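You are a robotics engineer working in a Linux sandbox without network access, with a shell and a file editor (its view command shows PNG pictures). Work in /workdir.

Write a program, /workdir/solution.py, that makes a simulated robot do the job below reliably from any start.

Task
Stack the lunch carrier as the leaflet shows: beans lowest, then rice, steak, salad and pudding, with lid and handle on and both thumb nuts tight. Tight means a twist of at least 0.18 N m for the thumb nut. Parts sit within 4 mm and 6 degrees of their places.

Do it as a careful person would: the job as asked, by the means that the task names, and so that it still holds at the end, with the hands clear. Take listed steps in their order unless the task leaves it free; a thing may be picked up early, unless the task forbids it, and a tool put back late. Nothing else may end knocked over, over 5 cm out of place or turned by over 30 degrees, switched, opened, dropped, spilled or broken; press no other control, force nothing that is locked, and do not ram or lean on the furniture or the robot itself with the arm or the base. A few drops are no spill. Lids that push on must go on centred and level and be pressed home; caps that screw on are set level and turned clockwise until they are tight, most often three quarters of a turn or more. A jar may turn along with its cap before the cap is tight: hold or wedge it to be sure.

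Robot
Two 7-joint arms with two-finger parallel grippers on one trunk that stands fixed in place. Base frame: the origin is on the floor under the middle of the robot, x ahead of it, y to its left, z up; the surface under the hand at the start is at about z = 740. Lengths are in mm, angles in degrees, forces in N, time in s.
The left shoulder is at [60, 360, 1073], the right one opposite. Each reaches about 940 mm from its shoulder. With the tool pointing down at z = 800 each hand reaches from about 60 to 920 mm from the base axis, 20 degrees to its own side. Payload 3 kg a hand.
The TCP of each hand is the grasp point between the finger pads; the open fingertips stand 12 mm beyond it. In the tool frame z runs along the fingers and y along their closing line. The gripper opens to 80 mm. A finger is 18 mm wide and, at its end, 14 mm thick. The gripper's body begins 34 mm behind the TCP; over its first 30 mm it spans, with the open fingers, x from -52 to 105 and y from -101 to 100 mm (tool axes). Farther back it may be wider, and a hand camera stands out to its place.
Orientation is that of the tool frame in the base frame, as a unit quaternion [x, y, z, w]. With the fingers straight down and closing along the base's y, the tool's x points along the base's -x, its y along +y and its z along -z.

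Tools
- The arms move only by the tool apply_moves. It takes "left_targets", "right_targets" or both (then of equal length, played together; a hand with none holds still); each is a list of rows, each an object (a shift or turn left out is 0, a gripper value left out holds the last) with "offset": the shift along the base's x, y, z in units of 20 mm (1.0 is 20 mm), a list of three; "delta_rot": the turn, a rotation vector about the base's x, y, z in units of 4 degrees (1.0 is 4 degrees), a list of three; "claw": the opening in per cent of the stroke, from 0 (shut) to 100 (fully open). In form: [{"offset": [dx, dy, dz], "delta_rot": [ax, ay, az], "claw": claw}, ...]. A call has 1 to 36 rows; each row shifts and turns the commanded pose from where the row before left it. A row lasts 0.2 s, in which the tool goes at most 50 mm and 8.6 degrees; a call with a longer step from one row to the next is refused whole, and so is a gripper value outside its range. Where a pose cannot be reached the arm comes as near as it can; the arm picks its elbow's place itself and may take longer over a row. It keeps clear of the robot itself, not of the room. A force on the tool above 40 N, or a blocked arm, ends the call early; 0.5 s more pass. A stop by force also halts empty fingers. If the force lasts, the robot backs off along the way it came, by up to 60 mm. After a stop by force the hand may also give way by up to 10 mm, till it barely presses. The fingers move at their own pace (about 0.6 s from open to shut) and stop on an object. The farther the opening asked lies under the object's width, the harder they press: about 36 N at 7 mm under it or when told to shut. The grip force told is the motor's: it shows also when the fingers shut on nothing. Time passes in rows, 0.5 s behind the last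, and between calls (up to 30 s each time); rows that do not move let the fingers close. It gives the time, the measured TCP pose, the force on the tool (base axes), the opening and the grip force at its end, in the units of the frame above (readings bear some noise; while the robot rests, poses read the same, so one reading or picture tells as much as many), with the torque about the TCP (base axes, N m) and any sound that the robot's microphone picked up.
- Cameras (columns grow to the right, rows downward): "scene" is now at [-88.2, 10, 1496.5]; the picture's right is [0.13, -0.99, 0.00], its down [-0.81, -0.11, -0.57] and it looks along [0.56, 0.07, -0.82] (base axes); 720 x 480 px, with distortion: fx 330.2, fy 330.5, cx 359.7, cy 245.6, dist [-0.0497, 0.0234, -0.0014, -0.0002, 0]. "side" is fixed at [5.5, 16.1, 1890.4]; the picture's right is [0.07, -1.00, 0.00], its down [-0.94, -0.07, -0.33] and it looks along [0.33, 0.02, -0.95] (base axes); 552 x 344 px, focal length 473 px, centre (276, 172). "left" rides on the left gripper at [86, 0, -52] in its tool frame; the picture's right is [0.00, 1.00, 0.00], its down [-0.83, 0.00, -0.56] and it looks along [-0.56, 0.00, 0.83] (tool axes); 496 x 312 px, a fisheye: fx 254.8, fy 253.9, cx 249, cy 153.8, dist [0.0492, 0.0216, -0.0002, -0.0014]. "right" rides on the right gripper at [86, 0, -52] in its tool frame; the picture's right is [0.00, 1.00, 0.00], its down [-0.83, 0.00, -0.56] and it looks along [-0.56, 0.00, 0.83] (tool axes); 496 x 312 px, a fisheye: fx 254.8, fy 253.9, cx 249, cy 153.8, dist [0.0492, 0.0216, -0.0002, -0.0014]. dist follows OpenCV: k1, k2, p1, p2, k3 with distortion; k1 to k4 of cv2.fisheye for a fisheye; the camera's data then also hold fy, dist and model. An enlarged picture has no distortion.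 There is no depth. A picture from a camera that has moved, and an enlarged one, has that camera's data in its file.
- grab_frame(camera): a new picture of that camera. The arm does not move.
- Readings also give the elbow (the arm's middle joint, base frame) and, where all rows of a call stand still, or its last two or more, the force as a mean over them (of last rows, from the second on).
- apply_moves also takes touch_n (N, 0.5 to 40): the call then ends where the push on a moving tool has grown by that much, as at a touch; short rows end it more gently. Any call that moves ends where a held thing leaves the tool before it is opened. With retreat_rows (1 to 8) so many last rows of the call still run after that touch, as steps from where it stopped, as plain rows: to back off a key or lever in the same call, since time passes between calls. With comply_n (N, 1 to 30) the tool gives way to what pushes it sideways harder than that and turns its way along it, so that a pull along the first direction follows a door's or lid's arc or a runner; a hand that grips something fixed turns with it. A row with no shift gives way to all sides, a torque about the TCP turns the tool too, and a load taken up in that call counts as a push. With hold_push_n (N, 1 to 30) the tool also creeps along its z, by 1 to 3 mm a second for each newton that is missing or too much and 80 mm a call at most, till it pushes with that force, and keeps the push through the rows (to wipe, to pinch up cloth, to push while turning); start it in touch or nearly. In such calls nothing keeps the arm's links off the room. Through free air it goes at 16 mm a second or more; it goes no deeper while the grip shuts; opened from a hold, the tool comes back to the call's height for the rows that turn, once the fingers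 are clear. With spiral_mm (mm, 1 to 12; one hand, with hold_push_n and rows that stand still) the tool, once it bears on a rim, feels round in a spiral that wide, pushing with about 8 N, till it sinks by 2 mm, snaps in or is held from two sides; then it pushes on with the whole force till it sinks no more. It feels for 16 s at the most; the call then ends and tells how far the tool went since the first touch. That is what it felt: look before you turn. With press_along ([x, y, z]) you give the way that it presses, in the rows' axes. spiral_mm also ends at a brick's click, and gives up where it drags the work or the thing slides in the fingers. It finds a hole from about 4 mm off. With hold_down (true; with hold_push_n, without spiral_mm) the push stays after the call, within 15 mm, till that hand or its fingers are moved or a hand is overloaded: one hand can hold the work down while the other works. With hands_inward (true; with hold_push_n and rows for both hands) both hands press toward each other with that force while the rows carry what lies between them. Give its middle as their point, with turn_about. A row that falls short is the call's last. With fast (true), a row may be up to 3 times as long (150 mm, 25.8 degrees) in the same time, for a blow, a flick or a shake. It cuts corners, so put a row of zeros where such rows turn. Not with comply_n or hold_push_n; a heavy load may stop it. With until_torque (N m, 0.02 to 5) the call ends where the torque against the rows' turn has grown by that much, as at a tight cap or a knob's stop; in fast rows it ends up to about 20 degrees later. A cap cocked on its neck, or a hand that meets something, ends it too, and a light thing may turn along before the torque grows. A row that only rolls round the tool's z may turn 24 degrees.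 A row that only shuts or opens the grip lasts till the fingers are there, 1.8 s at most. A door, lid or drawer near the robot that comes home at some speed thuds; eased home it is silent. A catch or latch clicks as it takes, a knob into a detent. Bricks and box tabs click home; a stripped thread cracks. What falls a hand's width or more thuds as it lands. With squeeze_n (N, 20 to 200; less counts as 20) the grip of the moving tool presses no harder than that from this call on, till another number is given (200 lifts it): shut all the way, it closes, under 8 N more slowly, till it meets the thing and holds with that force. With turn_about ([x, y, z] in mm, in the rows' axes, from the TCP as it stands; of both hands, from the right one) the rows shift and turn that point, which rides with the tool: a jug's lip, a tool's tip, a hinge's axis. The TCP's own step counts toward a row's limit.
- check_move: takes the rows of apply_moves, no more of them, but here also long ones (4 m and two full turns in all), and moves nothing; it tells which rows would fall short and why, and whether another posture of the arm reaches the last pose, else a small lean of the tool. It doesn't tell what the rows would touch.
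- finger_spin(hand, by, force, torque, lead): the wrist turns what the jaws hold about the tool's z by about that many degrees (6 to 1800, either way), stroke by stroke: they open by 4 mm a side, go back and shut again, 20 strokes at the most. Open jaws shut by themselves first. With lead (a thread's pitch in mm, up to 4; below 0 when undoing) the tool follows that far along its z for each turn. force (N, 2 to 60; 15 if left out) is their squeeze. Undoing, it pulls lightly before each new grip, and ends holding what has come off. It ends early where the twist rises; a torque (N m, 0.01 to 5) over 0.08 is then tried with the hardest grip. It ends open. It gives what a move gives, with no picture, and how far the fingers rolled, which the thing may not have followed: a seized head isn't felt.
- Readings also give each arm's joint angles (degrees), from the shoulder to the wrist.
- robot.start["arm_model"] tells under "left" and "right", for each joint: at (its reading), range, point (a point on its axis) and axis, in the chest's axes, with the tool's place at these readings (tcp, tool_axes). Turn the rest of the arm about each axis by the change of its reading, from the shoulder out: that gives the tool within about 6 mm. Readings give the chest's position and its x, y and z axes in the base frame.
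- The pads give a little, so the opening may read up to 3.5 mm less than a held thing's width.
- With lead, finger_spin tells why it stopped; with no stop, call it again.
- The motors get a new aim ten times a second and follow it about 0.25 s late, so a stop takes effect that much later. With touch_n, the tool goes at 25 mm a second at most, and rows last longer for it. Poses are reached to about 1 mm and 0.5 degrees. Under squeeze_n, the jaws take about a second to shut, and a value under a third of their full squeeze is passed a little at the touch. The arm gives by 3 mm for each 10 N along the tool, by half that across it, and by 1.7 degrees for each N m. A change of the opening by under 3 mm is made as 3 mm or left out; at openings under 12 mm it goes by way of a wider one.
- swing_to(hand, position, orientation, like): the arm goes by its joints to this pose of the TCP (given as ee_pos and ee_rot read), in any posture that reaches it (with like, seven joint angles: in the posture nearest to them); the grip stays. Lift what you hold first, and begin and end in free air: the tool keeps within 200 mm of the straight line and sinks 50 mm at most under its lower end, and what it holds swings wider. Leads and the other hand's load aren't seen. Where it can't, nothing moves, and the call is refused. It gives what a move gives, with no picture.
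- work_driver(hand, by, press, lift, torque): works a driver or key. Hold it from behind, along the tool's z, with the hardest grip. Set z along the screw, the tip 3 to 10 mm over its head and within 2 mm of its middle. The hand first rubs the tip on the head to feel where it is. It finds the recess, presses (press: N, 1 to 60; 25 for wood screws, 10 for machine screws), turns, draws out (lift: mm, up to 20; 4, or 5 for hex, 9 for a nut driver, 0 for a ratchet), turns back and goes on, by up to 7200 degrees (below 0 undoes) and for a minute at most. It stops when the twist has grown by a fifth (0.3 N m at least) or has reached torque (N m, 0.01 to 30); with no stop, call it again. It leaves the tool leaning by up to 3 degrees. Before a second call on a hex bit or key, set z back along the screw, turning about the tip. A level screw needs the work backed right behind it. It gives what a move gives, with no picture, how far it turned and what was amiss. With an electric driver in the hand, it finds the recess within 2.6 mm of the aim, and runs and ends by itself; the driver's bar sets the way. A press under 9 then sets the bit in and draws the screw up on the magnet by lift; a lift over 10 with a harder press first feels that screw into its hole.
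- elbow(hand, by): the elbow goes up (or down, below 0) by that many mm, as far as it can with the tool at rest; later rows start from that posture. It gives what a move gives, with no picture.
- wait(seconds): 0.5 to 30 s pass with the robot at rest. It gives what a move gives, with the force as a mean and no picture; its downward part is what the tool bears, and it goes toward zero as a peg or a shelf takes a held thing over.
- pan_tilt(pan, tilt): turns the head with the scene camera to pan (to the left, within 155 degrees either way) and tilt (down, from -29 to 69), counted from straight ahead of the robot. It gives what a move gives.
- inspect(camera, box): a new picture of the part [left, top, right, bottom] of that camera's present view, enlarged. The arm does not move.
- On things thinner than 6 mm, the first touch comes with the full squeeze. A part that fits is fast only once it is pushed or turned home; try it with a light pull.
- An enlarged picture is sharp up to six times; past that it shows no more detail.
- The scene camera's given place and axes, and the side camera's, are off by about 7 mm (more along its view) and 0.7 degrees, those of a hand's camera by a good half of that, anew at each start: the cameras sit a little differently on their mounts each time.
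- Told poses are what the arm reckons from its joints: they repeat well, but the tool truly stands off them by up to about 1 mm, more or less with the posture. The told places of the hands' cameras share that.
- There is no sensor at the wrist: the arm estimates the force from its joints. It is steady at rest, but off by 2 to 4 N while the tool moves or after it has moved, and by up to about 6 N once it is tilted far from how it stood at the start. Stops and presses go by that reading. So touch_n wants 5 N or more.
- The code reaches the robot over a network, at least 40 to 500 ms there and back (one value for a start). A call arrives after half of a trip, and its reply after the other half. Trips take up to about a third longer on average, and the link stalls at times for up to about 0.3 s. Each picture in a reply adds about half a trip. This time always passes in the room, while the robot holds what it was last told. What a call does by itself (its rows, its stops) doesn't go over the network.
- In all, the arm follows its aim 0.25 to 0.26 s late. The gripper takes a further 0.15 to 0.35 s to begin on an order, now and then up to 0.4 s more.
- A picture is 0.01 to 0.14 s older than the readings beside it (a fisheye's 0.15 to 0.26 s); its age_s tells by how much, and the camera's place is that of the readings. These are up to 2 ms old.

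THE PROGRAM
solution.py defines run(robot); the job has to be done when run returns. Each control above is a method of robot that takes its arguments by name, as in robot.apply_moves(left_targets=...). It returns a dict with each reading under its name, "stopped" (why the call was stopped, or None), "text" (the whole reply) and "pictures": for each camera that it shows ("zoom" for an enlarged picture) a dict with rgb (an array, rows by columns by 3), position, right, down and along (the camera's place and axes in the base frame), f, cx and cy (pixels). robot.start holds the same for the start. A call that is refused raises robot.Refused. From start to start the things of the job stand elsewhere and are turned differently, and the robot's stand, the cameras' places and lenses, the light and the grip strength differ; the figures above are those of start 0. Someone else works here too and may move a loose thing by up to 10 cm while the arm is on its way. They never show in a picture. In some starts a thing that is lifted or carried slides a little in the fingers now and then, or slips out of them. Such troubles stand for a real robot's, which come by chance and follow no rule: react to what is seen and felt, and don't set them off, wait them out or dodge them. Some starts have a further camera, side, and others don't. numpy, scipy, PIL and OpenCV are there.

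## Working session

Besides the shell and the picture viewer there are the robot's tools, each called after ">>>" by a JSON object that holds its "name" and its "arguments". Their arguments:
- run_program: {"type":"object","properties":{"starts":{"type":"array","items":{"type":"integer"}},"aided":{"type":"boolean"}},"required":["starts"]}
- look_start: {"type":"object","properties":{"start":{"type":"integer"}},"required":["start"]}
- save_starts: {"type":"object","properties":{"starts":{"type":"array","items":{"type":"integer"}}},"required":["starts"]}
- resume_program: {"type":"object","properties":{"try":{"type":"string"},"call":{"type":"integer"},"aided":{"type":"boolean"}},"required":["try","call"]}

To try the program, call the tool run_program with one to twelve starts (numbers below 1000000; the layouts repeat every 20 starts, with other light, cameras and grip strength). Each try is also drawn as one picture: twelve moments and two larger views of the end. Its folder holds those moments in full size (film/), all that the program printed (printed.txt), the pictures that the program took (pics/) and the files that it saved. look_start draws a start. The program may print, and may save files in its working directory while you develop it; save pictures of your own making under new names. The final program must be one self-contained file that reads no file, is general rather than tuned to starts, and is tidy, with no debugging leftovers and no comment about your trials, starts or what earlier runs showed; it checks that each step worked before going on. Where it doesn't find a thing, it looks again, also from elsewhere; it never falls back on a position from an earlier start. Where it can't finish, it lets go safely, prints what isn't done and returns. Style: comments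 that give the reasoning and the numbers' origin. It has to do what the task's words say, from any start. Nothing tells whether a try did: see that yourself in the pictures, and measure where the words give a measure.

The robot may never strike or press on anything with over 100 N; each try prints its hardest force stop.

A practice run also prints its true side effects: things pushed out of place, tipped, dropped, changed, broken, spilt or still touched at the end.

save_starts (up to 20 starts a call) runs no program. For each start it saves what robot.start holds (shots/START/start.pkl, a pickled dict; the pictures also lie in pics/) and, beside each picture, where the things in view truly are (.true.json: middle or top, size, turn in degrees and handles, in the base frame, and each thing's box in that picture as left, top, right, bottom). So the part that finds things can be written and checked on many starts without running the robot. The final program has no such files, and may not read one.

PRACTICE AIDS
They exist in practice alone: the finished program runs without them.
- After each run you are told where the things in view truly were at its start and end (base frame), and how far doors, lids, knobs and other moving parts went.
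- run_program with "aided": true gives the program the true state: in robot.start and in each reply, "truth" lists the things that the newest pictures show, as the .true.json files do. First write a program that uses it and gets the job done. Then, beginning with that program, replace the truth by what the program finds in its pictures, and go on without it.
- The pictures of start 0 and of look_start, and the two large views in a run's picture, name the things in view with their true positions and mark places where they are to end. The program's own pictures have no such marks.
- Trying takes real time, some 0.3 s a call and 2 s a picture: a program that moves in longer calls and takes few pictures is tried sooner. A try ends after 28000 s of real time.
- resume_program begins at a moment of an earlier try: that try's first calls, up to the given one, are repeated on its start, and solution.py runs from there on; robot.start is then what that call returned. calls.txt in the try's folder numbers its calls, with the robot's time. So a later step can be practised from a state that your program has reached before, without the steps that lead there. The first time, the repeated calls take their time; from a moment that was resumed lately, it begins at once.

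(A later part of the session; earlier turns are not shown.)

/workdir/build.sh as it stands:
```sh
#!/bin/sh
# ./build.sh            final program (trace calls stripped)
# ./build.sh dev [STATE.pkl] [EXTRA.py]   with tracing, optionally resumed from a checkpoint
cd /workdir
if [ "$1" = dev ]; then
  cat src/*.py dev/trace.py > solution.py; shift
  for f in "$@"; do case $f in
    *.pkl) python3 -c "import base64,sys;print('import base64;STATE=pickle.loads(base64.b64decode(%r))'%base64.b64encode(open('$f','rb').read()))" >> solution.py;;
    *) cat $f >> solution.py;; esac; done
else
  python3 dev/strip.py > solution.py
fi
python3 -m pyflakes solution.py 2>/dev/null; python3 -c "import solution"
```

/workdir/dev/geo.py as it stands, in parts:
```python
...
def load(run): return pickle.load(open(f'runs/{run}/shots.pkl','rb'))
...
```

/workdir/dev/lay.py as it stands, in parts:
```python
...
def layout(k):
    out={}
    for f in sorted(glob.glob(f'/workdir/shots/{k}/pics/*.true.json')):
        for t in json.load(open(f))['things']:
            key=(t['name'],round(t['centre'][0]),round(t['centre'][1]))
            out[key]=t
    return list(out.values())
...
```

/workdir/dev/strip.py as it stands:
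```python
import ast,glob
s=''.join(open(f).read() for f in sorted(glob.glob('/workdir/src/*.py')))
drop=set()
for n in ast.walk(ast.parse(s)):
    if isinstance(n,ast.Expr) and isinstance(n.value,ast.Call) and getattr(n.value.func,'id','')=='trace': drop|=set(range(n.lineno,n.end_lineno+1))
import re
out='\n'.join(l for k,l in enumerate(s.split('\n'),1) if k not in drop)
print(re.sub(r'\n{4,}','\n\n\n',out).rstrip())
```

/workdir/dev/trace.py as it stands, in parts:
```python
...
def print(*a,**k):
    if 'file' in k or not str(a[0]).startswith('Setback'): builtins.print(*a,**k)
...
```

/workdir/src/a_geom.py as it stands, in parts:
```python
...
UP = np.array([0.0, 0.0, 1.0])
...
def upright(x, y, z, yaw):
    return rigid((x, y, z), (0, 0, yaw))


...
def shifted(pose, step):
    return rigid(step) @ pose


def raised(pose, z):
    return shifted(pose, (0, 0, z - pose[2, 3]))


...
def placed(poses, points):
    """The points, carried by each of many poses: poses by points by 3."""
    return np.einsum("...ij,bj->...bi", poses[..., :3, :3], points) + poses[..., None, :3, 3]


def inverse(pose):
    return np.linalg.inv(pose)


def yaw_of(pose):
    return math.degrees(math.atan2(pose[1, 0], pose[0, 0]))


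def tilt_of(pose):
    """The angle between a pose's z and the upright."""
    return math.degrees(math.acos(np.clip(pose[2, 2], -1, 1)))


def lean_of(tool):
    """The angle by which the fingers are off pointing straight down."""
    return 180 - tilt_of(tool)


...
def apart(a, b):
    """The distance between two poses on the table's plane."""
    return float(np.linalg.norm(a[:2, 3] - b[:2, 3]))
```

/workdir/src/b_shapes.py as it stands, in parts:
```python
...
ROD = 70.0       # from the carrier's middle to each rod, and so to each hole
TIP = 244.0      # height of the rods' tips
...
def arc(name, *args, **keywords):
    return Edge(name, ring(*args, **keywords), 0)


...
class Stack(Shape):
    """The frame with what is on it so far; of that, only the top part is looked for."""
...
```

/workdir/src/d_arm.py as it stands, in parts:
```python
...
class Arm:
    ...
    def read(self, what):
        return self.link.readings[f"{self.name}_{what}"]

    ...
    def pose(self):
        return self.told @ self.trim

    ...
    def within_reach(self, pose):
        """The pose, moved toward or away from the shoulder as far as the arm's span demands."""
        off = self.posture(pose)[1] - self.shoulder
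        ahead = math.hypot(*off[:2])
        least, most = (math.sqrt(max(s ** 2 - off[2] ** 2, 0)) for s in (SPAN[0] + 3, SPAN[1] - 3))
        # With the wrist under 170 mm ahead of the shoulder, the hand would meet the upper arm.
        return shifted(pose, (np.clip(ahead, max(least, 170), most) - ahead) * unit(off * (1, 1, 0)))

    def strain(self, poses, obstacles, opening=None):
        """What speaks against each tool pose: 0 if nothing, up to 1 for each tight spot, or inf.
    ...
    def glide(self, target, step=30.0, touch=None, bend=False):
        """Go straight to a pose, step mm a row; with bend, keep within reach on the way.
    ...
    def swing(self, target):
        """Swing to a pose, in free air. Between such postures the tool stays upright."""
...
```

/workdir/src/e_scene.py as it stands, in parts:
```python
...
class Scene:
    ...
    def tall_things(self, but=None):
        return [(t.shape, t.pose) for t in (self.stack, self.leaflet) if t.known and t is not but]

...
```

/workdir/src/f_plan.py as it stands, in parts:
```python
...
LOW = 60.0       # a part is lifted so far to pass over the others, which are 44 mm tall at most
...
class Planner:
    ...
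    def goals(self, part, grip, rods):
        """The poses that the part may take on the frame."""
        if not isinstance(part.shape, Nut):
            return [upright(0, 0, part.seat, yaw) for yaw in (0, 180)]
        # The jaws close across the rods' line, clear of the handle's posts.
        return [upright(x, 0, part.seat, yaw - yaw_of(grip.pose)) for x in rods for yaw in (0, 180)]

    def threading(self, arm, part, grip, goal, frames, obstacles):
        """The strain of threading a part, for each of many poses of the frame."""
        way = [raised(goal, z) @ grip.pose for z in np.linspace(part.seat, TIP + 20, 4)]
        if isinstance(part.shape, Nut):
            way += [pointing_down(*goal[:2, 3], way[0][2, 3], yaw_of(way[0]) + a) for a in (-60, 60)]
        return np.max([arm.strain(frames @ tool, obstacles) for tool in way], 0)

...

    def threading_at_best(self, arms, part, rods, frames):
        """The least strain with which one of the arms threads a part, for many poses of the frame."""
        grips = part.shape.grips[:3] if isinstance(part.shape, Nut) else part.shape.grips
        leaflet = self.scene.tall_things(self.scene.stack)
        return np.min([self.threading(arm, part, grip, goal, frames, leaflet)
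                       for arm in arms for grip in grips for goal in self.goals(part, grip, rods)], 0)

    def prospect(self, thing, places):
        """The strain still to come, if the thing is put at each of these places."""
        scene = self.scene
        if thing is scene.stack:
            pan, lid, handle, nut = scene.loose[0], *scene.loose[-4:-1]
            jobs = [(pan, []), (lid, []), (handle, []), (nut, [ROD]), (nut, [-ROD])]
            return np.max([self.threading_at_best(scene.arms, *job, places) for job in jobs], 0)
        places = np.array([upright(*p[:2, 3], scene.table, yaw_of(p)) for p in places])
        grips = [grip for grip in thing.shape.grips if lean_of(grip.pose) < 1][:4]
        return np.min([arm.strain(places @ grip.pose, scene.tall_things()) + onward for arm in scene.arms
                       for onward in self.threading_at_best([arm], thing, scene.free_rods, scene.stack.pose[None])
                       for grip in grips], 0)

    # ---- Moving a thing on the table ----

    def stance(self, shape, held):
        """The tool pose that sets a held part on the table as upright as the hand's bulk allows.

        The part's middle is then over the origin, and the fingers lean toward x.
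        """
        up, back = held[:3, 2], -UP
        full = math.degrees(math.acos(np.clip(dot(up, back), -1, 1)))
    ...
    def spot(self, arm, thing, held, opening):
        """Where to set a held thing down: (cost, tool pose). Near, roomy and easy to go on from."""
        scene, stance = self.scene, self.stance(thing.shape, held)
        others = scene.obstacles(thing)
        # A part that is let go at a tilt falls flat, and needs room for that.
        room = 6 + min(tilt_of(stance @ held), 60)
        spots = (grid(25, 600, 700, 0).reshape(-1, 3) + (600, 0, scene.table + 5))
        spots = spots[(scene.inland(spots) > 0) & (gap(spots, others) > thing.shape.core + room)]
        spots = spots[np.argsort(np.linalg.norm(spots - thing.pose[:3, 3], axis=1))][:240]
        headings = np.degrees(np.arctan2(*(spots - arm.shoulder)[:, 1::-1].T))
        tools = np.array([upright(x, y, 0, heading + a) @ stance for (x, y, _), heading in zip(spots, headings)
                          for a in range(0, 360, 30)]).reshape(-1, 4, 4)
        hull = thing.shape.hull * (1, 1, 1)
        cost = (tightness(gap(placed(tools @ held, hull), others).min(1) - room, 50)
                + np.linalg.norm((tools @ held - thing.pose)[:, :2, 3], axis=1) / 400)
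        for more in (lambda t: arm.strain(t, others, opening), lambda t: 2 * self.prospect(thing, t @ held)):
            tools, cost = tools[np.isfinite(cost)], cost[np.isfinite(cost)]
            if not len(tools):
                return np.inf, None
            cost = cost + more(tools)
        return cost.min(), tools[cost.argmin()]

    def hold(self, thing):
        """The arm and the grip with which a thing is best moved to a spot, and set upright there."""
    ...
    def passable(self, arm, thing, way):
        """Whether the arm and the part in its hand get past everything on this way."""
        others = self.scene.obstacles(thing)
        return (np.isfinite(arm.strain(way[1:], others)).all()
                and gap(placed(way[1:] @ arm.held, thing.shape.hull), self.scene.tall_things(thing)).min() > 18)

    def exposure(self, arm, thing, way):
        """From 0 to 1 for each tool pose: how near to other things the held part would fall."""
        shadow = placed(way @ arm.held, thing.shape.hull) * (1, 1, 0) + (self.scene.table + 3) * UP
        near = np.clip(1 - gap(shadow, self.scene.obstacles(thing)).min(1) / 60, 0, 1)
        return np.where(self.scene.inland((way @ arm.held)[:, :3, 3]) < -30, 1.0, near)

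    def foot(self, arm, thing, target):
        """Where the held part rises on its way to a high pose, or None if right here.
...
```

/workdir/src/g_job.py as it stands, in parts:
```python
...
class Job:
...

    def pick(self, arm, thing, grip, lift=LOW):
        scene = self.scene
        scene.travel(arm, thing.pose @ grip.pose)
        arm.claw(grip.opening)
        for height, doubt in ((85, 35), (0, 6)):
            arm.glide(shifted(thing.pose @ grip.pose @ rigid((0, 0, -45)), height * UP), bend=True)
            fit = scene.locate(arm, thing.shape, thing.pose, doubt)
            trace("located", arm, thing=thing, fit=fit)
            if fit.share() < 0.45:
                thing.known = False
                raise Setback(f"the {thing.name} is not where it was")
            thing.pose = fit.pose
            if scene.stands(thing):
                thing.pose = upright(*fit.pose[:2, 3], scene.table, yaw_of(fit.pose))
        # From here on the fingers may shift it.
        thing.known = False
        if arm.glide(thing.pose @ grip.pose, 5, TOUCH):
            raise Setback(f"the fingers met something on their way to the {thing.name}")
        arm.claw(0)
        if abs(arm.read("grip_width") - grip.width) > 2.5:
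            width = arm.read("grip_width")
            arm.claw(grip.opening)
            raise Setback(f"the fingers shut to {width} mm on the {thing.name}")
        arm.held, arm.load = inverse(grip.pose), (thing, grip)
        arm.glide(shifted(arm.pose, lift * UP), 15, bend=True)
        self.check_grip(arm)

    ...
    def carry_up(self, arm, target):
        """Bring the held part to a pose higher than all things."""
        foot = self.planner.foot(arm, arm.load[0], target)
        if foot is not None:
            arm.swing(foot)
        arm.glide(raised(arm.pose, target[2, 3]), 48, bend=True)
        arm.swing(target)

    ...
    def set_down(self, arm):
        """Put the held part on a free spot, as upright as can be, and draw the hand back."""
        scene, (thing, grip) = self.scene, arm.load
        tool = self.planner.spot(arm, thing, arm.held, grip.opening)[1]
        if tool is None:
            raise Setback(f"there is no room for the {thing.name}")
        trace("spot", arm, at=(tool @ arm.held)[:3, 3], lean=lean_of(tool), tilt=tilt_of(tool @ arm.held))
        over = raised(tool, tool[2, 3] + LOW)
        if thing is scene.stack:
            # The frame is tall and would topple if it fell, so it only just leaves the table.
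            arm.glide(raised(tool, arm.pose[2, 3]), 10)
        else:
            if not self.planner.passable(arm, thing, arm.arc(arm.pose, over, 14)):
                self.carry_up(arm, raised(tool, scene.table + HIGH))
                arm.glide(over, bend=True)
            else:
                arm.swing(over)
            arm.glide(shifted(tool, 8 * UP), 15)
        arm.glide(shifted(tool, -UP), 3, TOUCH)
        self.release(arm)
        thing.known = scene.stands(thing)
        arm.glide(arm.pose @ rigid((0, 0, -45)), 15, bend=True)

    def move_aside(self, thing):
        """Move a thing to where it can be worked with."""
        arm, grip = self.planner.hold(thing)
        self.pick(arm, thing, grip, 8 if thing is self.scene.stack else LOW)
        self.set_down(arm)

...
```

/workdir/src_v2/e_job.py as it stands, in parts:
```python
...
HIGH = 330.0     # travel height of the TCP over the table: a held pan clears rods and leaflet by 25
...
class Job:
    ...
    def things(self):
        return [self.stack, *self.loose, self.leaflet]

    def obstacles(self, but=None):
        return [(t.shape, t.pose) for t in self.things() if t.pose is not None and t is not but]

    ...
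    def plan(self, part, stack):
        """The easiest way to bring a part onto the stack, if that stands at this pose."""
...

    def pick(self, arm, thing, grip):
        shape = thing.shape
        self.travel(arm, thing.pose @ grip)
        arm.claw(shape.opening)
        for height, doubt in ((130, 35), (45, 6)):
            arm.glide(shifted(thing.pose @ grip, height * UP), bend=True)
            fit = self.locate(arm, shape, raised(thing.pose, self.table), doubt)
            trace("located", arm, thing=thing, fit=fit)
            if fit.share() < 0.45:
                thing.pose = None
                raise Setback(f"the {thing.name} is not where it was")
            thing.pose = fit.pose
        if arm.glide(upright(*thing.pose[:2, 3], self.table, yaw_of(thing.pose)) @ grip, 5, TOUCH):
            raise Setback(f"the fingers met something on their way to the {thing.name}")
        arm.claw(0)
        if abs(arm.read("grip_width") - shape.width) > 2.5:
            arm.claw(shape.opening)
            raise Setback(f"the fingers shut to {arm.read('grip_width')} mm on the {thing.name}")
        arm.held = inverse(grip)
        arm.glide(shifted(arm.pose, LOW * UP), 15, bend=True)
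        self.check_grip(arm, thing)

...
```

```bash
    def find_carrier(self, arm):
        """Measure the carrier from over a nut, with the fingers above it."""
        stack = self.scene.stack
        fit = self.scene.locate(arm, stack.shape, stack.pose, 40)
        trace("stack", arm, thing=stack, fit=fit)
        if fit.share() < 0.4:
            stack.known = False
            raise Setback("the carrier is not where it was")
        stack.pose = upright(*fit.pose[:2, 3], self.scene.table, yaw_of(fit.pose))

    def tighten(self, nut, plan):
        """Turn a nut until its twist is surely over TIGHT. Returns how far the fingers turned.

        The twist is read from the joints: each reading scatters by 0.07 N m about an offset.
        So the offset is taken in free air, and the nut is turned in steps of 10 degrees until
        the mean of the last few readings is over the mark by three times its own scatter.
        """
        scene, arm, twists = self.scene, plan.arm, []

        def step():
            arm.rows(arm.roll(10, 5) + [{}, {}], True, until_torque=0.6)
            return arm.read("wrist_torque")[2]

        def is_tight():
            counts = np.arange(1, len(twists) + 1)
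            return np.any(np.cumsum(twists[::-1]) / counts > TIGHT + 0.01 + 0.2 / np.sqrt(counts))

        def over_nut(z):
            place = scene.stack.pose @ plan.goal
            return pointing_down(*apply(place, (0, 0, z)), yaw_of(place @ plan.grip.pose))

        offset = None
        for _ in range(10):
            if offset is None or along:
                if offset is None:
                    scene.travel(arm, over_nut(0))
                    arm.claw(36)
                    arm.glide(turned(over_nut(65), SWEEP))
                    offset = np.mean([step() for _ in range(12)])
                arm.glide(over_nut(65))
                self.find_carrier(arm)
                arm.glide(over_nut(40))
                fit = scene.locate(arm, nut.shape, scene.stack.pose @ plan.goal, 5, (3, 3, 1, 0.3, 0.3, 0))
                nut.pose = upright(*fit.pose[:3, 3], 0)
                if fit.share() < 0.45 or arm.glide(
                        pointing_down(*apply(nut.pose, (0, 0, 15)), yaw_of(arm.pose)), 5, TOUCH):
                    raise Setback(f"the fingers don't get round the {nut.name}")
            self.grip_nut(nut, plan)
            for _ in range(round(SWEEP / 5)):
                twists.append(step() - offset)
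                trace("twist", arm, twist=twists[-1], offset=offset)
                # From about 0.3 N m on the carrier turns along, and it tips if that goes on.
                along = twists[-1] > 0.1 and self.turned_along(arm, nut) > 4
                if along or is_tight():
                    break
            arm.claw(36)
            if along or is_tight():
                arm.glide(shifted(arm.pose, 50 * UP))
            if is_tight():
                self.find_carrier(arm)
                return 10 * len(twists)
        raise Setback(f"the {nut.name} doesn't get tight")

    def tighten_both(self):
        """Tighten the nuts by turns, until one is found to be tight still."""
        for count, (nut, plan) in enumerate(3 * self.nuts[::-1]):
            if self.tighten(nut, plan) <= 50 and count > 0:
                return
        raise Setback("the thumb nuts don't stay tight")

    # ---- The whole ----

    def stack_part(self, part, plan):
        scene, arm, is_nut = self.scene, plan.arm, isinstance(part.shape, Nut)
        rest = shifted(plan.goal, THREAD * is_nut * UP)
        self.measure_rods(part, plan)
        self.pick(arm, part, plan.grip)
        self.thread(arm, plan.goal)
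        self.lower(arm, rest)
        self.release(arm)
        if is_nut:
            self.run_down(part, plan)
        if not self.is_seated(arm, part, plan.goal):
            raise Setback(f"the {part.name} is not in its place")
        if is_nut:
            scene.free_rods.remove(round(plan.goal[0, 3]))
            self.nuts.append((part, plan))
        scene.stack.shape = Stack(scene.stack.shape.layers + [(part.shape, plan.goal[:3, 3])])
        scene.loose.remove(part)
        trace("checkpoint", None, job=self)

    def prepare(self):
        scene = self.scene
        scene.survey()
        surveyed = scene.stack.pose
        for arm in scene.arms[::-1]:
            scene.calibrate(arm)
        scene.bias = (scene.stack.pose - surveyed)[:3, 3] * (1, 1, 0)
        for thing in [*scene.loose, scene.leaflet]:
            if thing.known:
                thing.pose = raised(shifted(thing.pose, scene.bias), scene.table)
        trace("checkpoint", None, job=self)

    def next_step(self):
        scene = self.scene
        for arm in scene.arms:
            if arm.held is not None:
                arm.rise(scene.table + HIGH)
                self.set_down(arm)
        if not all(thing.known for thing in [scene.stack, *scene.loose[:1]]):
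            scene.survey()
        if not scene.stack.known:
            raise Setback("the frame can't be seen")
        if not scene.loose:
            self.tighten_both()
            return True
        part = scene.loose[0]
        if not part.known:
            raise Setback(f"the {part.name} can't be seen")
        if len(scene.stack.shape.layers) == 1 and self.planner.prospect(scene.stack, scene.stack.pose[None])[0] > 1.2:
            self.move_aside(scene.stack)
            return False
        plan = self.planner.plan(part) if scene.stands(part) else Plan(np.inf, None, None, None)
        trace("plan", plan.arm, part=part, plan=plan)
        if plan.arm is None:
            self.move_aside(part)
        else:
            self.stack_part(part, plan)
        return False

    def run(self):
        scene, done, failures = self.scene, False, 0
        self.prepare()
        for _ in range(40):
            left = len(scene.loose)
            try:
                done = self.next_step()
            except Setback as setback:
                print("Setback:", setback)
                trace("setback " + str(setback), None, job=self, slip=isinstance(setback, Slip))
                failures += 1 - 0.7 * isinstance(setback, Slip)
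            failures *= len(scene.loose) == left
            if done or failures >= 3:
                break
        for arm in scene.by_turns():
            scene.park(arm)
        print("Done." if done else "Not done: " + ", ".join([p.name for p in scene.loose] + ["tightening"]))


def run(robot):
    Job(robot).run()
E
python3 - <<'E'
p='/workdir/src/d_arm.py'; s=open(p).read()
def rep(a,b):
    global s
    assert a in s,a
    s=s.replace(a,b,1)
old=s[s.index('    def arc_to('):s.index('    def swing_straight(')]
rep(old,'''    def arc(self, start, end, count):
        """The poses along a swing, in so many steps: heading, reach, height, roll and lean change evenly."""
        def plumb(pose):
            """The pose with the tool upright and the wrist's roll unchanged, that roll, and the lean."""
            joints = self.posture(pose)[0]
            level = pointing_down(*pose[:3, 3], self.side * (joints[6] + 180 - joints[0]))
            return -self.side * joints[0], self.side * joints[6], step_between(np.eye(4), inverse(level) @ pose)[1]

        def polar(pose):
            out = pose[:3, 3] - self.shoulder
            heading, roll, lean = plumb(pose)
            return np.array([math.degrees(math.atan2(out[1], out[0])), math.hypot(*out[:2]), pose[2, 3],
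                             heading + roll + 180, *lean])

        return np.array([pointing_down(*apply(upright(*self.shoulder[:2], z, heading), (reach, 0, 0)), yaw)
                         @ rigid(turn=lean)
                         for heading, reach, z, yaw, *lean in np.linspace(polar(start), polar(end), count + 1)])

    def swing(self, target):
        """Swing to a pose, in free air. Between such postures the tool stays upright."""
        target = self.within_reach(target)
        near, far = (math.hypot(*(pose[:3, 3] - self.shoulder)[:2]) for pose in (self.pose, target))
        # A swing sags as the elbow opens or the hand leans; in legs of 150 mm and 25 degrees that is under 10 mm.
        legs = max(abs(far - near) / 150, abs(lean_of(target) - lean_of(self.pose)) / 25, 1)
        for leg in self.arc(self.pose, target, math.ceil(legs))[1:]:
            self.swing_straight(self.within_reach(leg))

''')
rep('''        self.held = None          # the pose of the held part in the tool's frame
''','''        self.held = None          # the pose of the held part in the tool's frame
        self.load = None          # the (thing, grip) that it holds, or held last
''')
rep('''            self.held = None
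            raise Slip("it slipped out of the fingers")''','''            thing = self.load[0]
            thing.pose, self.held = self.pose @ self.held, None
            raise Slip(f"the {thing.name} slipped out of the fingers")''')
open(p,'w').write(s)

p='/workdir/dev/trace.py'; s=open(p).read()
old=s[s.index("    if what=='plan':"):s.index("    log(head,")]
rep(old,'''    if what=='plan':
        p=k.pop('plan'); head+=f" {k.pop('part').name} strain {p.strain:.2f}"+(f" lean {lean_of(p.grip.pose):.0f}" if p.arm else '')
    if what=='hold':
        t=k.pop('part'); g=k.pop('grip'); head+=f" {t.name}"+(f" lean {lean_of(t.pose@g.pose):.0f} width {g.width}" if g else '')
    if what.startswith('setback'):
        j=k.pop('job')
        if k.pop('slip') and TRUTH:
            a=j.scene.working; p=a.load[0]
            j.scene.link.call('wait',seconds=2); j.scene.link.call('grab_frame',camera='scene')
            head+=f" at {R(p.pose[:3,3],0)} stack {R(j.scene.stack.pose[:2,3],0)} LANDED "+str([(t['centre'],t['tilt'],t['yaw']) for t in TRUTH['now'] if t['name']==keyof(p.name)])
    if what=='checkpoint':
        j=k.pop('job'); pickle.dump(state_of(j),open(f'state{CALLS[0]}.pkl','wb'))
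    if what=='surveyed':
        head+=' unknown '+str([t.name for t in k.pop('scene').things() if not t.known])
    if what in('stroke','twist','lowered','touch'): head+=f" F {arm.read('force')} T {arm.read('wrist_torque')[2]} w {arm.read('grip_width')} g {arm.read('grip_force')} z {arm.pose[2,3]:.1f} yaw {yaw_of(arm.pose):.0f}"
    if what in('along','nut') and TRUTH:
        f=[t for t in TRUTH['now'] if t['name']=='carrier frame']; h=[t for t in TRUTH['now'] if t['name']=='carrying handle']
        if f and h: head+=f" | frame {f[0]['yaw']} tilt {f[0]['tilt']} handle {h[0]['tilt']} nuts {[(wrap(t['yaw']-f[0]['yaw']),t['foot_top_z'][0]) for t in TRUTH['now'] if t['name']=='thumb nut' and t['centre'][2]>900]}"
''')
old=s[s.index("def state_of(j):"):s.index("class Resumed:")]
rep(old,'''def state_of(job):
    j=job.scene; names={id(p.shape):p.name for p in ALLPARTS}
    return dict(call=CALLS[0],table=j.table,bias=j.bias,free=j.free_rods,working=j.working.name if j.working else None,ground=j.ground,
        poses={t.name:t.pose for t in j.things()},layers=[(names[id(a)],b) for a,b in j.stack.shape.layers[1:]],
        nuts=[(n.name,p.arm.name,tuple(p.grip),p.goal) for n,p in job.nuts],
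        mounts=[a.mount for a in j.arms],readings={k:v for k,v in j.link.readings.items() if k not in('pictures','text','truth')},
        fisheye={a.name:{k:(v if k!='rgb' else v.shape) for k,v in a.fisheye.items()} for a in j.arms})
ALLPARTS=[]
_parts=parts
def parts():
    ALLPARTS[:]=_parts(); return list(ALLPARTS)
def restore(job):
    S=STATE; j=job.scene; by={t.name:t for t in j.things()}
    j.table,j.bias,j.free_rods=S['table'],S['bias'],S['free']
    j.working=next((a for a in j.arms if a.name==S['working']),None)
    for n,p in S['poses'].items(): by[n].pose=p; by[n].known=p is not None
    j.ground=S.get('ground',np.float32([(300,-500),(300,500),(750,500),(750,-500)]))
    j.stack.shape=Stack(j.stack.shape.layers+[(by[n].shape,b) for n,b in S['layers']])
    j.loose=[p for p in j.loose if p.name in S['poses']]
    job.nuts=[(by[n],Plan(0,j.arms[a=='right'],Grip(*g),goal)) for n,a,g,goal in S.get('nuts',[])]
    for a,m in zip(j.arms,S['mounts']): a.mount=m
    CALLS[0]=S['call']
''')
s=s.replace("tilt {tilt_of(pose):.1f}","tilt {tilt_of(pose):.1f}")
open(p,'w').write(s)
E
./build.sh dev; cat dev/p0.py
```

```text
import sys,pickle,time; sys.path.insert(0,'/workdir')
from solution import *
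from lay import layout
class Rb: pass
def job_for(k):
    r=Rb(); r.start=pickle.load(open(f'shots/{k}/start.pkl','rb')); j=Job(r); L=layout(k)
    for t in j.things():
        key={'frame':'carrier frame','lid':'carrier lid','handle':'carrying handle','leaflet':'carrier leaflet'}.get(t.name,'thumb nut' if 'nut' in t.name else t.name)
        u=next((u for u in L if u['name']==key),None)
        if u is None: continue
        L.remove(u); t.pose=upright(*u['centre'][:2],740,u['yaw'])
        if t.name=='leaflet': t.pose=t.pose@upright(0,-96.5,0,90)
    return j
if __name__=='__main__':
  j=job_for(3); a=j.arms[0]; print(a.posture(a.told)[0].round(1),a.read('joint angles')); a=j.arms[1]; print(a.posture(a.told)[0].round(1),a.read('joint angles'),LENS.round(2))
  for k in range(20):
    j=job_for(k); out=[]; t0=time.time()
    for part in list(j.loose):
        p=j.plan(part,j.stack.pose); out.append(f"{part.name[:4]} {p.arm.name[0] if p.arm else '-'}{p.strain:.2f}{'L' if p.arm and tilt_of(p.grip)>1 else ' '}")
        j.loose.remove(part); j.working=p.arm
        if 'nut' in part.name:
            if p.arm: j.free_rods.remove(round(p.goal[0,3]))
        j.stack.shape=Stack(j.stack.shape.layers+[(part.shape,p.goal[:3,3] if p.arm else part.seat*UP)])
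    print(f'{k:2d}',*out,round(time.time()-t0,1))
```

```bash
cd /workdir && cat > dev/p0.py <<'E'
import sys,pickle,time,glob; sys.path.insert(0,'/workdir')
for f in sorted(glob.glob('/workdir/src/*.py')): exec(open(f).read())
def trace(*a,**k): pass
from lay import layout
class Rb: pass
def job_for(k):
    r=Rb(); r.start=pickle.load(open(f'shots/{k}/start.pkl','rb')); j=Job(r); L=layout(k); s=j.scene
    for t in s.things():
        key={'frame':'carrier frame','lid':'carrier lid','handle':'carrying handle','leaflet':'carrier leaflet'}.get(t.name,'thumb nut' if 'nut' in t.name else t.name)
        u=next((u for u in L if u['name']==key),None)
        if u is None: continue
        L.remove(u); t.pose=upright(*u['centre'][:2],740,u['yaw']); t.known=True
        if t.name=='leaflet': t.pose=t.pose@upright(0,-96.5,0,90)
    s.ground=np.float32([p[:2,3] for _,p in s.obstacles(s.leaflet)])
    return j
def put(arm,pose):
    arm.link.readings[arm.name+'_ee_pos']=pose[:3,3]; arm.link.readings[arm.name+'_ee_rot']=Rotation.from_matrix(pose[:3,:3]).as_quat()
def move(j,t,out):
    P=j.planner; t0=time.time()
    try: arm,g=P.hold(t)
    except Setback as e: out.append('[NO MOVE]'); return False
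    c,tool=P.spot(arm,t,inverse(g.pose),g.opening); new=tool@inverse(g.pose)
    out.append(f"[move {t.name[:5]} {arm.name[0]} lean{lean_of(t.pose@g.pose):.0f} {t.pose[:2,3].round()}->{new[:2,3].round()} {yaw_of(t.pose):.0f}->{yaw_of(new):.0f} tilt {tilt_of(new):.0f} c{c:.1f} {time.time()-t0:.0f}s]"); t.pose=upright(*new[:2,3],740,yaw_of(new)); return True
if __name__=='__main__':
  for k in [int(a) for a in sys.argv[1:]] or range(20):
    j=job_for(k); s=j.scene; P=j.planner; out=[]; t0=time.time()
    pr=P.prospect(s.stack,s.stack.pose[None])[0]; out.append(f'frame {pr:.2f}')
    if pr>1.2: move(j,s.stack,out)
    for part in list(s.loose):
        p=P.plan(part)
        if p.arm is None and move(j,part,out): p=P.plan(part)
        o=f"{part.name[:3]} {p.arm.name[0] if p.arm else '-'}{p.strain:.1f}"
        if p.arm:
            a=p.arm; put(a,a.within_reach(shifted(part.pose@p.grip.pose,60*UP))); a.held=inverse(p.grip.pose)
            tg=s.stack.pose@raised(p.goal,TIP+22)@p.grip.pose; f=P.foot(a,part,tg); f2=a.pose if f is None else f
            o+=f"/{'h' if f is None else ''}{apart(f2,tg):.0f}/{P.exposure(a,part,f2[None])[0]:.1f}"
        out.append(o); s.loose.remove(part); s.working=p.arm
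        if 'nut' in part.name and p.arm: s.free_rods.remove(round(p.goal[0,3]))
        s.stack.shape=Stack(s.stack.shape.layers+[(part.shape,p.goal[:3,3] if p.arm else part.seat*UP)])
    print(f'{k:2d}',*out,round(time.time()-t0,1),flush=True)
E
cd /workdir && time python3 dev/p0.py
```

```text
 0 frame 0.00 bea l0.7/145/0.7 ric l0.1/185/0.0 ste r0.1/185/0.0 sal l0.3/185/0.0 pud l0.0/185/0.0 lid r0.4/185/0.0 han r1.6/230/0.0 fir r0.4/110/0.0 sec l0.7/230/0.0 16.5
 1 frame 0.00 bea l0.1/185/0.0 ric r0.1/230/0.0 ste r0.1/185/0.0 sal l0.2/185/0.0 pud r0.1/185/0.0 lid l0.7/185/0.0 han r0.1/145/0.0 fir r0.7/145/0.0 sec r0.8/185/0.0 14.1
 2 frame 0.00 bea l0.1/h392/0.0 ric r0.1/185/0.0 ste r0.3/185/0.0 sal l0.8/185/0.0 pud l0.1/185/0.0 lid r0.4/185/0.0 han l0.1/145/0.0 fir l0.7/185/0.0 sec l1.8/110/0.0 14.6
 3 frame 0.00 bea l0.1/h492/0.0 ric l0.1/185/0.0 ste l0.0/185/0.0 sal r0.8/280/0.1 pud r0.0/230/0.0 lid r0.3/185/0.0 han r0.0/145/0.0 fir l0.4/145/0.0 sec l1.0/110/0.0 15.0
 4 frame 0.00 bea l0.1/145/1.0 ric r0.1/185/0.0 ste r0.2/230/0.0 sal l0.4/230/0.0 pud l0.0/185/0.1 lid r0.6/185/0.0 han r0.0/145/0.0 fir r0.3/110/0.0 sec l0.4/230/0.0 15.7
 5 frame 0.01 [move bean  l lean0 [571. 481.]->[550. 475.] -6->73 tilt 0 c0.1 4s] bea -inf ric r0.9/185/0.0 ste r0.4/185/0.0 sal l0.1/185/0.0 pud l0.1/185/0.0 lid r0.5/185/0.0 han l0.2/185/0.0 fir l1.4/145/0.0 sec r0.5/h110/0.0 16.9
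 6 frame 0.00 bea l0.1/h453/0.1 ric l0.1/185/0.0 ste r0.1/230/0.0 sal l0.1/230/0.0 pud l0.0/185/0.0 lid r0.4/185/0.0 han r0.1/145/0.0 fir r0.3/110/0.0 sec l0.5/185/0.0 16.4
 7 frame 0.00 bea l0.7/145/0.9 ric l0.1/185/0.0 ste l0.0/185/0.0 sal l0.1/230/0.0 pud l0.0/185/0.0 lid r0.4/185/0.0 han r0.0/145/0.0 fir l1.6/230/0.0 sec r0.4/110/0.0 13.0
 8 frame 0.00 bea l0.1/185/0.5 ric l0.1/185/0.0 ste r0.6/185/0.0 sal l0.1/185/0.0 pud l0.0/185/0.0 lid r0.7/185/0.0 han r0.0/145/0.0 fir r0.8/h92/0.0 [move secon r lean30 [ 278. -272.]->[ 400. -225.] 53->52 tilt 0 c0.3 4s] sec l0.4/185/0.0 17.5
 9 frame 0.27 bea l0.9/230/0.2 ric r0.2/185/0.0 ste l0.1/185/0.0 sal l0.0/185/0.0 pud l0.0/185/0.0 lid r0.4/185/0.0 han l0.1/185/0.1 fir l0.3/110/0.0 sec l1.0/185/0.0 13.0
10 frame 0.14 bea l0.7/h381/0.0 ric r0.2/185/0.0 ste r0.0/185/0.1 sal l0.1/185/0.1 pud l0.0/185/0.0 lid r0.4/185/0.0 han r0.0/185/0.0 fir r0.4/110/0.0 sec r0.9/h143/0.1 12.9
11 frame 0.00 bea l0.1/185/0.6 ric r0.8/230/0.0 ste r0.0/185/0.0 sal l0.1/185/0.0 pud l0.0/185/0.0 lid r0.4/230/0.0 han r0.9/145/0.0 fir r0.3/185/0.0 sec r0.4/145/0.0 12.2
12 frame 0.00 bea l1.5/h483/0.0 ric r0.1/185/0.0 ste r0.0/h249/0.0 sal l2.3/280/0.0 pud l0.0/185/0.0 lid r0.4/185/0.0 han l0.1/185/0.0 fir l1.2/110/0.0 [move secon r lean30 [ 268. -347.]->[ 450. -300.] 136->129 tilt 0 c0.5 3s] sec r0.5/185/0.0 14.3
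13 frame 0.00 bea l0.1/145/0.5 ric l0.6/185/0.0 ste r0.1/185/0.1 sal l0.7/230/0.0 pud l0.0/185/0.0 lid r0.4/185/0.0 han r1.3/185/0.0 fir l0.4/145/0.0 sec r0.4/110/0.0 11.4
14 frame inf [move frame l lean0 [740.  39.]->[725.  25.] -170->93 tilt 0 c0.1 4s] bea l0.1/h460/0.0 ric r0.1/185/0.0 ste r0.1/185/0.0 sal l0.1/185/0.0 pud l0.0/185/0.0 lid r0.7/185/0.0 han l0.2/145/0.0 fir l0.3/185/0.0 sec r0.5/110/0.0 15.5
15 frame 0.32 bea l1.0/185/0.4 ric r0.9/185/0.0 ste l0.1/185/0.0 sal l0.3/185/0.0 pud l0.1/185/0.0 lid r1.2/185/0.0 han l0.2/145/0.0 [move first r lean30 [ 327. -396.]->[ 425. -100.] 170->-85 tilt 0 c0.9 5s] fir l0.4/110/0.0 sec r0.8/145/0.0 18.5
16 frame 0.00 bea l0.9/110/1.0 ric r0.1/185/0.0 ste l0.5/h260/0.2 sal l0.1/h493/0.0 pud l0.2/185/0.0 lid r0.4/185/0.0 han r0.0/145/0.0 fir l0.6/145/0.0 sec l0.9/230/0.0 15.1
17 frame 0.00 bea l0.1/h420/0.0 ric l0.7/185/0.0 ste r0.5/185/0.1 sal l0.4/185/0.0 pud l0.0/185/0.0 lid r0.4/185/0.0 han r0.6/185/0.0 fir r0.3/145/0.0 sec l0.4/230/0.0 12.8
18 frame 0.00 bea l0.1/110/1.0 ric l0.1/185/0.1 ste l0.0/185/0.0 sal l0.1/185/0.0 pud l0.0/185/0.0 lid r0.4/230/0.0 han r0.0/145/0.0 fir r0.3/110/0.0 sec l0.6/145/0.0 15.5
19 frame 0.00 bea l0.1/185/1.0 ric l0.0/185/0.0 ste l0.3/185/0.0 sal l0.0/185/0.1 pud l0.0/185/0.0 lid l0.3/185/0.0 han l0.0/145/0.0 fir r1.1/110/0.0 sec l0.6/230/0.0 14.3
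real	4m56.377s
user	4m55.568s
sys	0m0.932s
```

```bash
cd /workdir && cat > dev/ed.py <<'E'
class F:
    def __init__(s,p): s.p='/workdir/'+p; s.s=open(s.p).read()
    def rep(s,a,b):
        assert s.s.count(a)>=1,('missing',a); s.s=s.s.replace(a,b,1); return s
    def span(s,a,z,b):
        i=s.s.index(a); j=s.s.index(z,i) if z else len(s.s); s.s=s.s[:i]+b+s.s[j:]; return s
    def save(s): open(s.p,'w').write(s.s)
E
python3 - <<'E'
import sys; sys.path.insert(0,'/workdir/dev')
from ed import F
f=F('src/f_plan.py')
f.span('    def threading_at_best','    # ---- Moving a thing','''    def threading_at_best(self, arms, part, rods, frames, obstacles):
        """The least strain with which one of the arms threads a part, for many poses of the frame."""
        grips = part.shape.grips[:3] if isinstance(part.shape, Nut) else part.shape.grips
        return np.min([self.threading(arm, part, grip, goal, frames, obstacles)
                       for arm in arms for grip in grips for goal in self.goals(part, grip, rods)], 0)

    def prospect(self, thing, places):
        """The strain still to come, if the thing is put at each of these places."""
        scene, tall = self.scene, self.scene.tall_things(thing)
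        if thing is scene.stack:
            pan, lid, handle, nut = scene.loose[0], *scene.loose[-4:-1]
            jobs = [(pan, []), (lid, []), (handle, []), (nut, [ROD]), (nut, [-ROD])]
            return np.max([self.threading_at_best(scene.arms, *job, places, tall) for job in jobs], 0)
        places = np.array([upright(*p[:2, 3], scene.table, yaw_of(p)) for p in places])
        grips = [grip for grip in thing.shape.grips if lean_of(grip.pose) < 1][:4]
        return np.min([arm.strain(places @ grip.pose, tall) + onward for arm in scene.arms for onward in
                       self.threading_at_best([arm], thing, scene.free_rods, scene.stack.pose[None], tall)
                       for grip in grips], 0)

''')
f.rep("        hull = thing.shape.hull * (1, 1, 1)\n","").rep("placed(tools @ held, hull), others","placed(tools @ held, thing.shape.hull), others").save()
f=F('src/g_job.py')
f.rep("def pick(self, arm, thing, grip, lift=LOW):","def pick(self, arm, thing, grip):").rep("lift * UP), 15","LOW * UP), 15").rep(", 8 if thing is self.scene.stack else LOW)",")")
f.span("        if thing is scene.stack:\n            # The frame is tall","        arm.glide(shifted(tool, -UP)",'''        if self.planner.passable(arm, thing, arm.arc(arm.pose, over, 14)):
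            arm.swing(over)
        else:
            self.carry_up(arm, raised(tool, scene.table + HIGH))
            arm.glide(over, bend=True)
        arm.glide(shifted(tool, 8 * UP), 15)
''').save()
E
python3 dev/p0.py 5; ./build.sh dev
```

```text
 5 frame 0.01 [move bean  l lean0 [571. 481.]->[400. -50.] -6->130 tilt 0 c2.8 4s] bea r1.2/h160/0.6 ric r0.8/185/0.0 ste r0.4/185/0.0 sal l0.1/185/0.0 pud l0.1/185/0.0 lid r0.5/185/0.0 han l0.2/185/0.0 fir l1.4/145/0.0 sec r0.5/h110/0.0 18.9
```

>>> {"name": "run_program", "arguments": {"starts": [5,14,15], "aided": true}}

```text
start 5: the program ran to its end; ended at 899 s after 460 calls; force stops 0; side effects: marmita handle is still touched; picture: runs/022_start5/film.png
truly, at the start (base frame, mm): carrier frame middle [323.0, 114.0, 862.0], turned -135.0 degrees; bean pan middle [571.0, 481.0, 761.0], turned -6.0 degrees; rice pan middle [510.0, 55.0, 761.0], turned -79.0 degrees; steak pan middle [364.0, 360.0, 761.0], turned 55.0 degrees; salad pan middle [350.0, 613.0, 761.0], turned -33.0 degrees; pudding pan middle [598.0, 252.0, 761.0], turned 90.0 degrees; carrier lid middle [458.0, -387.0, 752.0], turned 7.0 degrees; carrying handle middle [374.0, -162.0, 762.0], turned -170.0 degrees; thumb nut middle [271.0, -222.0, 747.0], turned -120.0 degrees; thumb nut middle [301.0, -42.0, 747.0], turned -106.0 degrees; carrier leaflet middle [774.0, 493.0, 873.0], turned -89.0 degrees
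truly, at the end (base frame, mm): carrier frame middle [323.0, 114.0, 862.0], turned -136.0 degrees; bean pan middle [324.0, 114.0, 768.0], turned 44.0 degrees; rice pan middle [324.0, 114.0, 806.0], turned -136.0 degrees; steak pan middle [323.0, 114.0, 844.0], turned 44.0 degrees; salad pan middle [323.0, 114.0, 882.0], turned -136.0 degrees; pudding pan middle [323.0, 113.0, 920.0], turned -136.0 degrees; carrier lid middle [323.0, 114.0, 947.0], turned 44.0 degrees; carrying handle middle [289.0, 687.0, 1207.0], turned 145.0 degrees; thumb nut middle [271.0, -222.0, 747.0], turned -120.0 degrees; thumb nut middle [301.0, -42.0, 747.0], turned -106.0 degrees
Not done: handle, first thumb nut, second thumb nut, tightening

start 14: the program ran to its end; ended at 974 s after 595 calls; force stops 0; side effects: marmita nut1 is still touched; picture: runs/022_start14/film.png
truly, at the start (base frame, mm): carrier frame middle [740.0, 39.0, 862.0], turned -170.0 degrees; bean pan middle [651.0, 462.0, 761.0], turned -105.0 degrees; rice pan middle [608.0, -118.0, 761.0], turned 170.0 degrees; steak pan middle [403.0, 196.0, 761.0], turned 82.0 degrees; salad pan middle [436.0, 476.0, 761.0], turned -125.0 degrees; pudding pan middle [627.0, 231.0, 761.0], turned 42.0 degrees; carrier lid middle [598.0, -364.0, 752.0], turned 103.0 degrees; carrying handle middle [393.0, -1.0, 762.0], turned 46.0 degrees; thumb nut middle [468.0, -192.0, 747.0], turned 172.0 degrees; thumb nut middle [394.0, -169.0, 747.0], turned -151.0 degrees
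truly, at the end (base frame, mm): carrier frame middle [715.0, 35.0, 862.0], turned 111.0 degrees; bean pan middle [715.0, 35.0, 768.0], turned -69.0 degrees; rice pan middle [716.0, 35.0, 806.0], turned 111.0 degrees; steak pan middle [715.0, 34.0, 844.0], turned 111.0 degrees; salad pan middle [715.0, 34.0, 882.0], turned 111.0 degrees; pudding pan middle [715.0, 34.0, 920.0], turned 111.0 degrees; carrier lid middle [715.0, 34.0, 947.0], turned 111.0 degrees; carrying handle middle [716.0, 34.0, 981.0], turned 111.0 degrees; thumb nut middle [690.0, 100.0, 973.0], turned 71.0 degrees; thumb nut middle [289.0, 687.0, 1208.0], turned 32.0 degrees
Not done: first thumb nut, second thumb nut, tightening

start 15: the program ran to its end; ended at 945 s after 581 calls; force stops 0; side effects: none; picture: runs/022_start15/film.png
truly, at the start (base frame, mm): carrier frame middle [376.0, -258.0, 862.0], turned 104.0 degrees; bean pan middle [620.0, 350.0, 761.0], turned -52.0 degrees; rice pan middle [675.0, -236.0, 761.0], turned -92.0 degrees; steak pan middle [414.0, 116.0, 761.0], turned -37.0 degrees; salad pan middle [418.0, 331.0, 761.0], turned -16.0 degrees; pudding pan middle [649.0, 120.0, 761.0], turned -103.0 degrees; carrier lid middle [578.0, -401.0, 752.0], turned -2.0 degrees; carrying handle middle [442.0, -11.0, 762.0], turned -1.0 degrees; thumb nut middle [327.0, -396.0, 747.0], turned 170.0 degrees; thumb nut middle [538.0, -525.0, 747.0], turned 179.0 degrees; carrier leaflet middle [852.0, 324.0, 873.0], turned -90.0 degrees
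truly, at the end (base frame, mm): carrier frame middle [378.0, -257.0, 862.0], turned 110.0 degrees; bean pan middle [378.0, -256.0, 768.0], turned -70.0 degrees; rice pan middle [379.0, -256.0, 806.0], turned -70.0 degrees; steak pan middle [377.0, -257.0, 844.0], turned -70.0 degrees; salad pan middle [378.0, -256.0, 882.0], turned 110.0 degrees; pudding pan middle [378.0, -256.0, 920.0], turned 110.0 degrees; carrier lid middle [378.0, -256.0, 947.0], turned 110.0 degrees; carrying handle middle [377.0, -257.0, 981.0], turned -70.0 degrees; thumb nut middle [354.0, -191.0, 972.0], turned 160.0 degrees; thumb nut middle [538.0, -525.0, 747.0], turned 179.0 degrees
Not done: first thumb nut, second thumb nut, tightening
```

```bash
cd /workdir; cat > dev/sum.sh <<'E'
#!/bin/sh
# summary of the newest run (or run number $1)
cd /workdir; n=${1:-$(ls runs | sort | tail -1 | cut -c1-3)}
for d in runs/${n}_*; do echo "== $d $(tail -1 $d/printed.txt | cut -c1-80)"; grep -E "setback|hold |spot |Error|File|unknown \['|found|search|  ! " $d/trace.txt | grep -v "left the tool" | cut -c1-${W:-210}; done
E
chmod +x dev/sum.sh; dev/sum.sh
```

```text
== runs/022_start14 Not done: first thumb nut, second thumb nut, tightening
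44 t95.2 hold l frame lean 0 width 6 cost 0.08
55 t117.1 spot l at [725.0, 25.0, 738.36] lean 0.51 tilt 0.0
77 t151.9 setback the bean pan is not where it was  
412 t671.8 setback the first thumb nut catches on a rod's tip  
413 t673.1 spot l at [475.0, -200.0, 738.36] lean 0.33 tilt 0.0
535 t877.4 setback the first thumb nut is not in its place  
547 t889.1 surveyed  unknown ['second thumb nut'] 
591 t966.7 setback the first thumb nut catches on a rod's tip  
== runs/022_start15 Not done: first thumb nut, second thumb nut, tightening
187 t291.6 setback the salad pan slipped out of the fingers  at [472.0, 254.0, 801.0] stack [375.0, -258.0] LANDED [([464.0, 282.0, 761.0], 0, 25.0)] 
349 t529.3 setback the handle slipped out of the fingers  at [511.0, -207.0, 938.0] stack [375.0, -257.0] LANDED [([512.0, -204.0, 762.0], 0, -76.0)] 
399 t609.2 hold r first thumb nut lean 30 width 26.5 cost 3.57
   ! 407 t630.8 apply_moves stopped in row 11 (right hand): the arm was blocked (forearm on someth ['the right forearm leant on something, up to 43 N']
407 t630.8 setback the fingers met something on their way to the first thumb nut  
   ! 408 t633.8 apply_moves  ['the right forearm leant on something, up to 7 N']
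418 t640.7 hold r first thumb nut lean 30 width 26.5 cost 3.57
   ! 427 t678.4 apply_moves stopped in row 11 (right hand): the arm was blocked (forearm on someth ['the right forearm leant on something, up to 43 N']
427 t678.4 setback the fingers met something on their way to the first thumb nut  
438 t688.1 hold r first thumb nut lean 30 width 26.5 cost 3.57
   ! 447 t724.6 apply_moves  ['the right forearm leant on something, up to 21 N']
   ! 448 t726.2 apply_moves  ['the right forearm leant on something, up to 15 N']
   ! 449 t727.8 apply_moves  ['the right forearm leant on something, up to 11 N']
450 t727.8 spot r at [425.0, -100.0, 739.29] lean 29.76 tilt 0.0
577 t935.7 setback the first thumb nut is not in its place  
== runs/022_start5 Not done: handle, first thumb nut, second thumb nut, tightening
38 t98.4 hold l bean pan lean 0 width 4.3 cost 2.84
49 t124.3 setback the bean pan slipped out of the fingers  at [571.0, 482.0, 792.0] stack [323.0, 114.0] LANDED [([571.0, 480.0, 761.0], 0, -6.0)] 
62 t138.4 hold l bean pan lean 0 width 4.3 cost 2.73
73 t193.0 spot l at [400.0, -25.0, 738.14] lean 0.57 tilt 0.0
349 t706.2 setback the handle catches on a rod's tip  
350 t707.6 spot l at [375.0, -150.0, 738.14] lean 1.79 tilt 0.0
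404 t802.6 setback the handle catches on a rod's tip  
405 t804.1 spot l at [375.0, -150.0, 738.14] lean 1.23 tilt 0.0
457 t892.5 setback the handle catches on a rod's tip  
```

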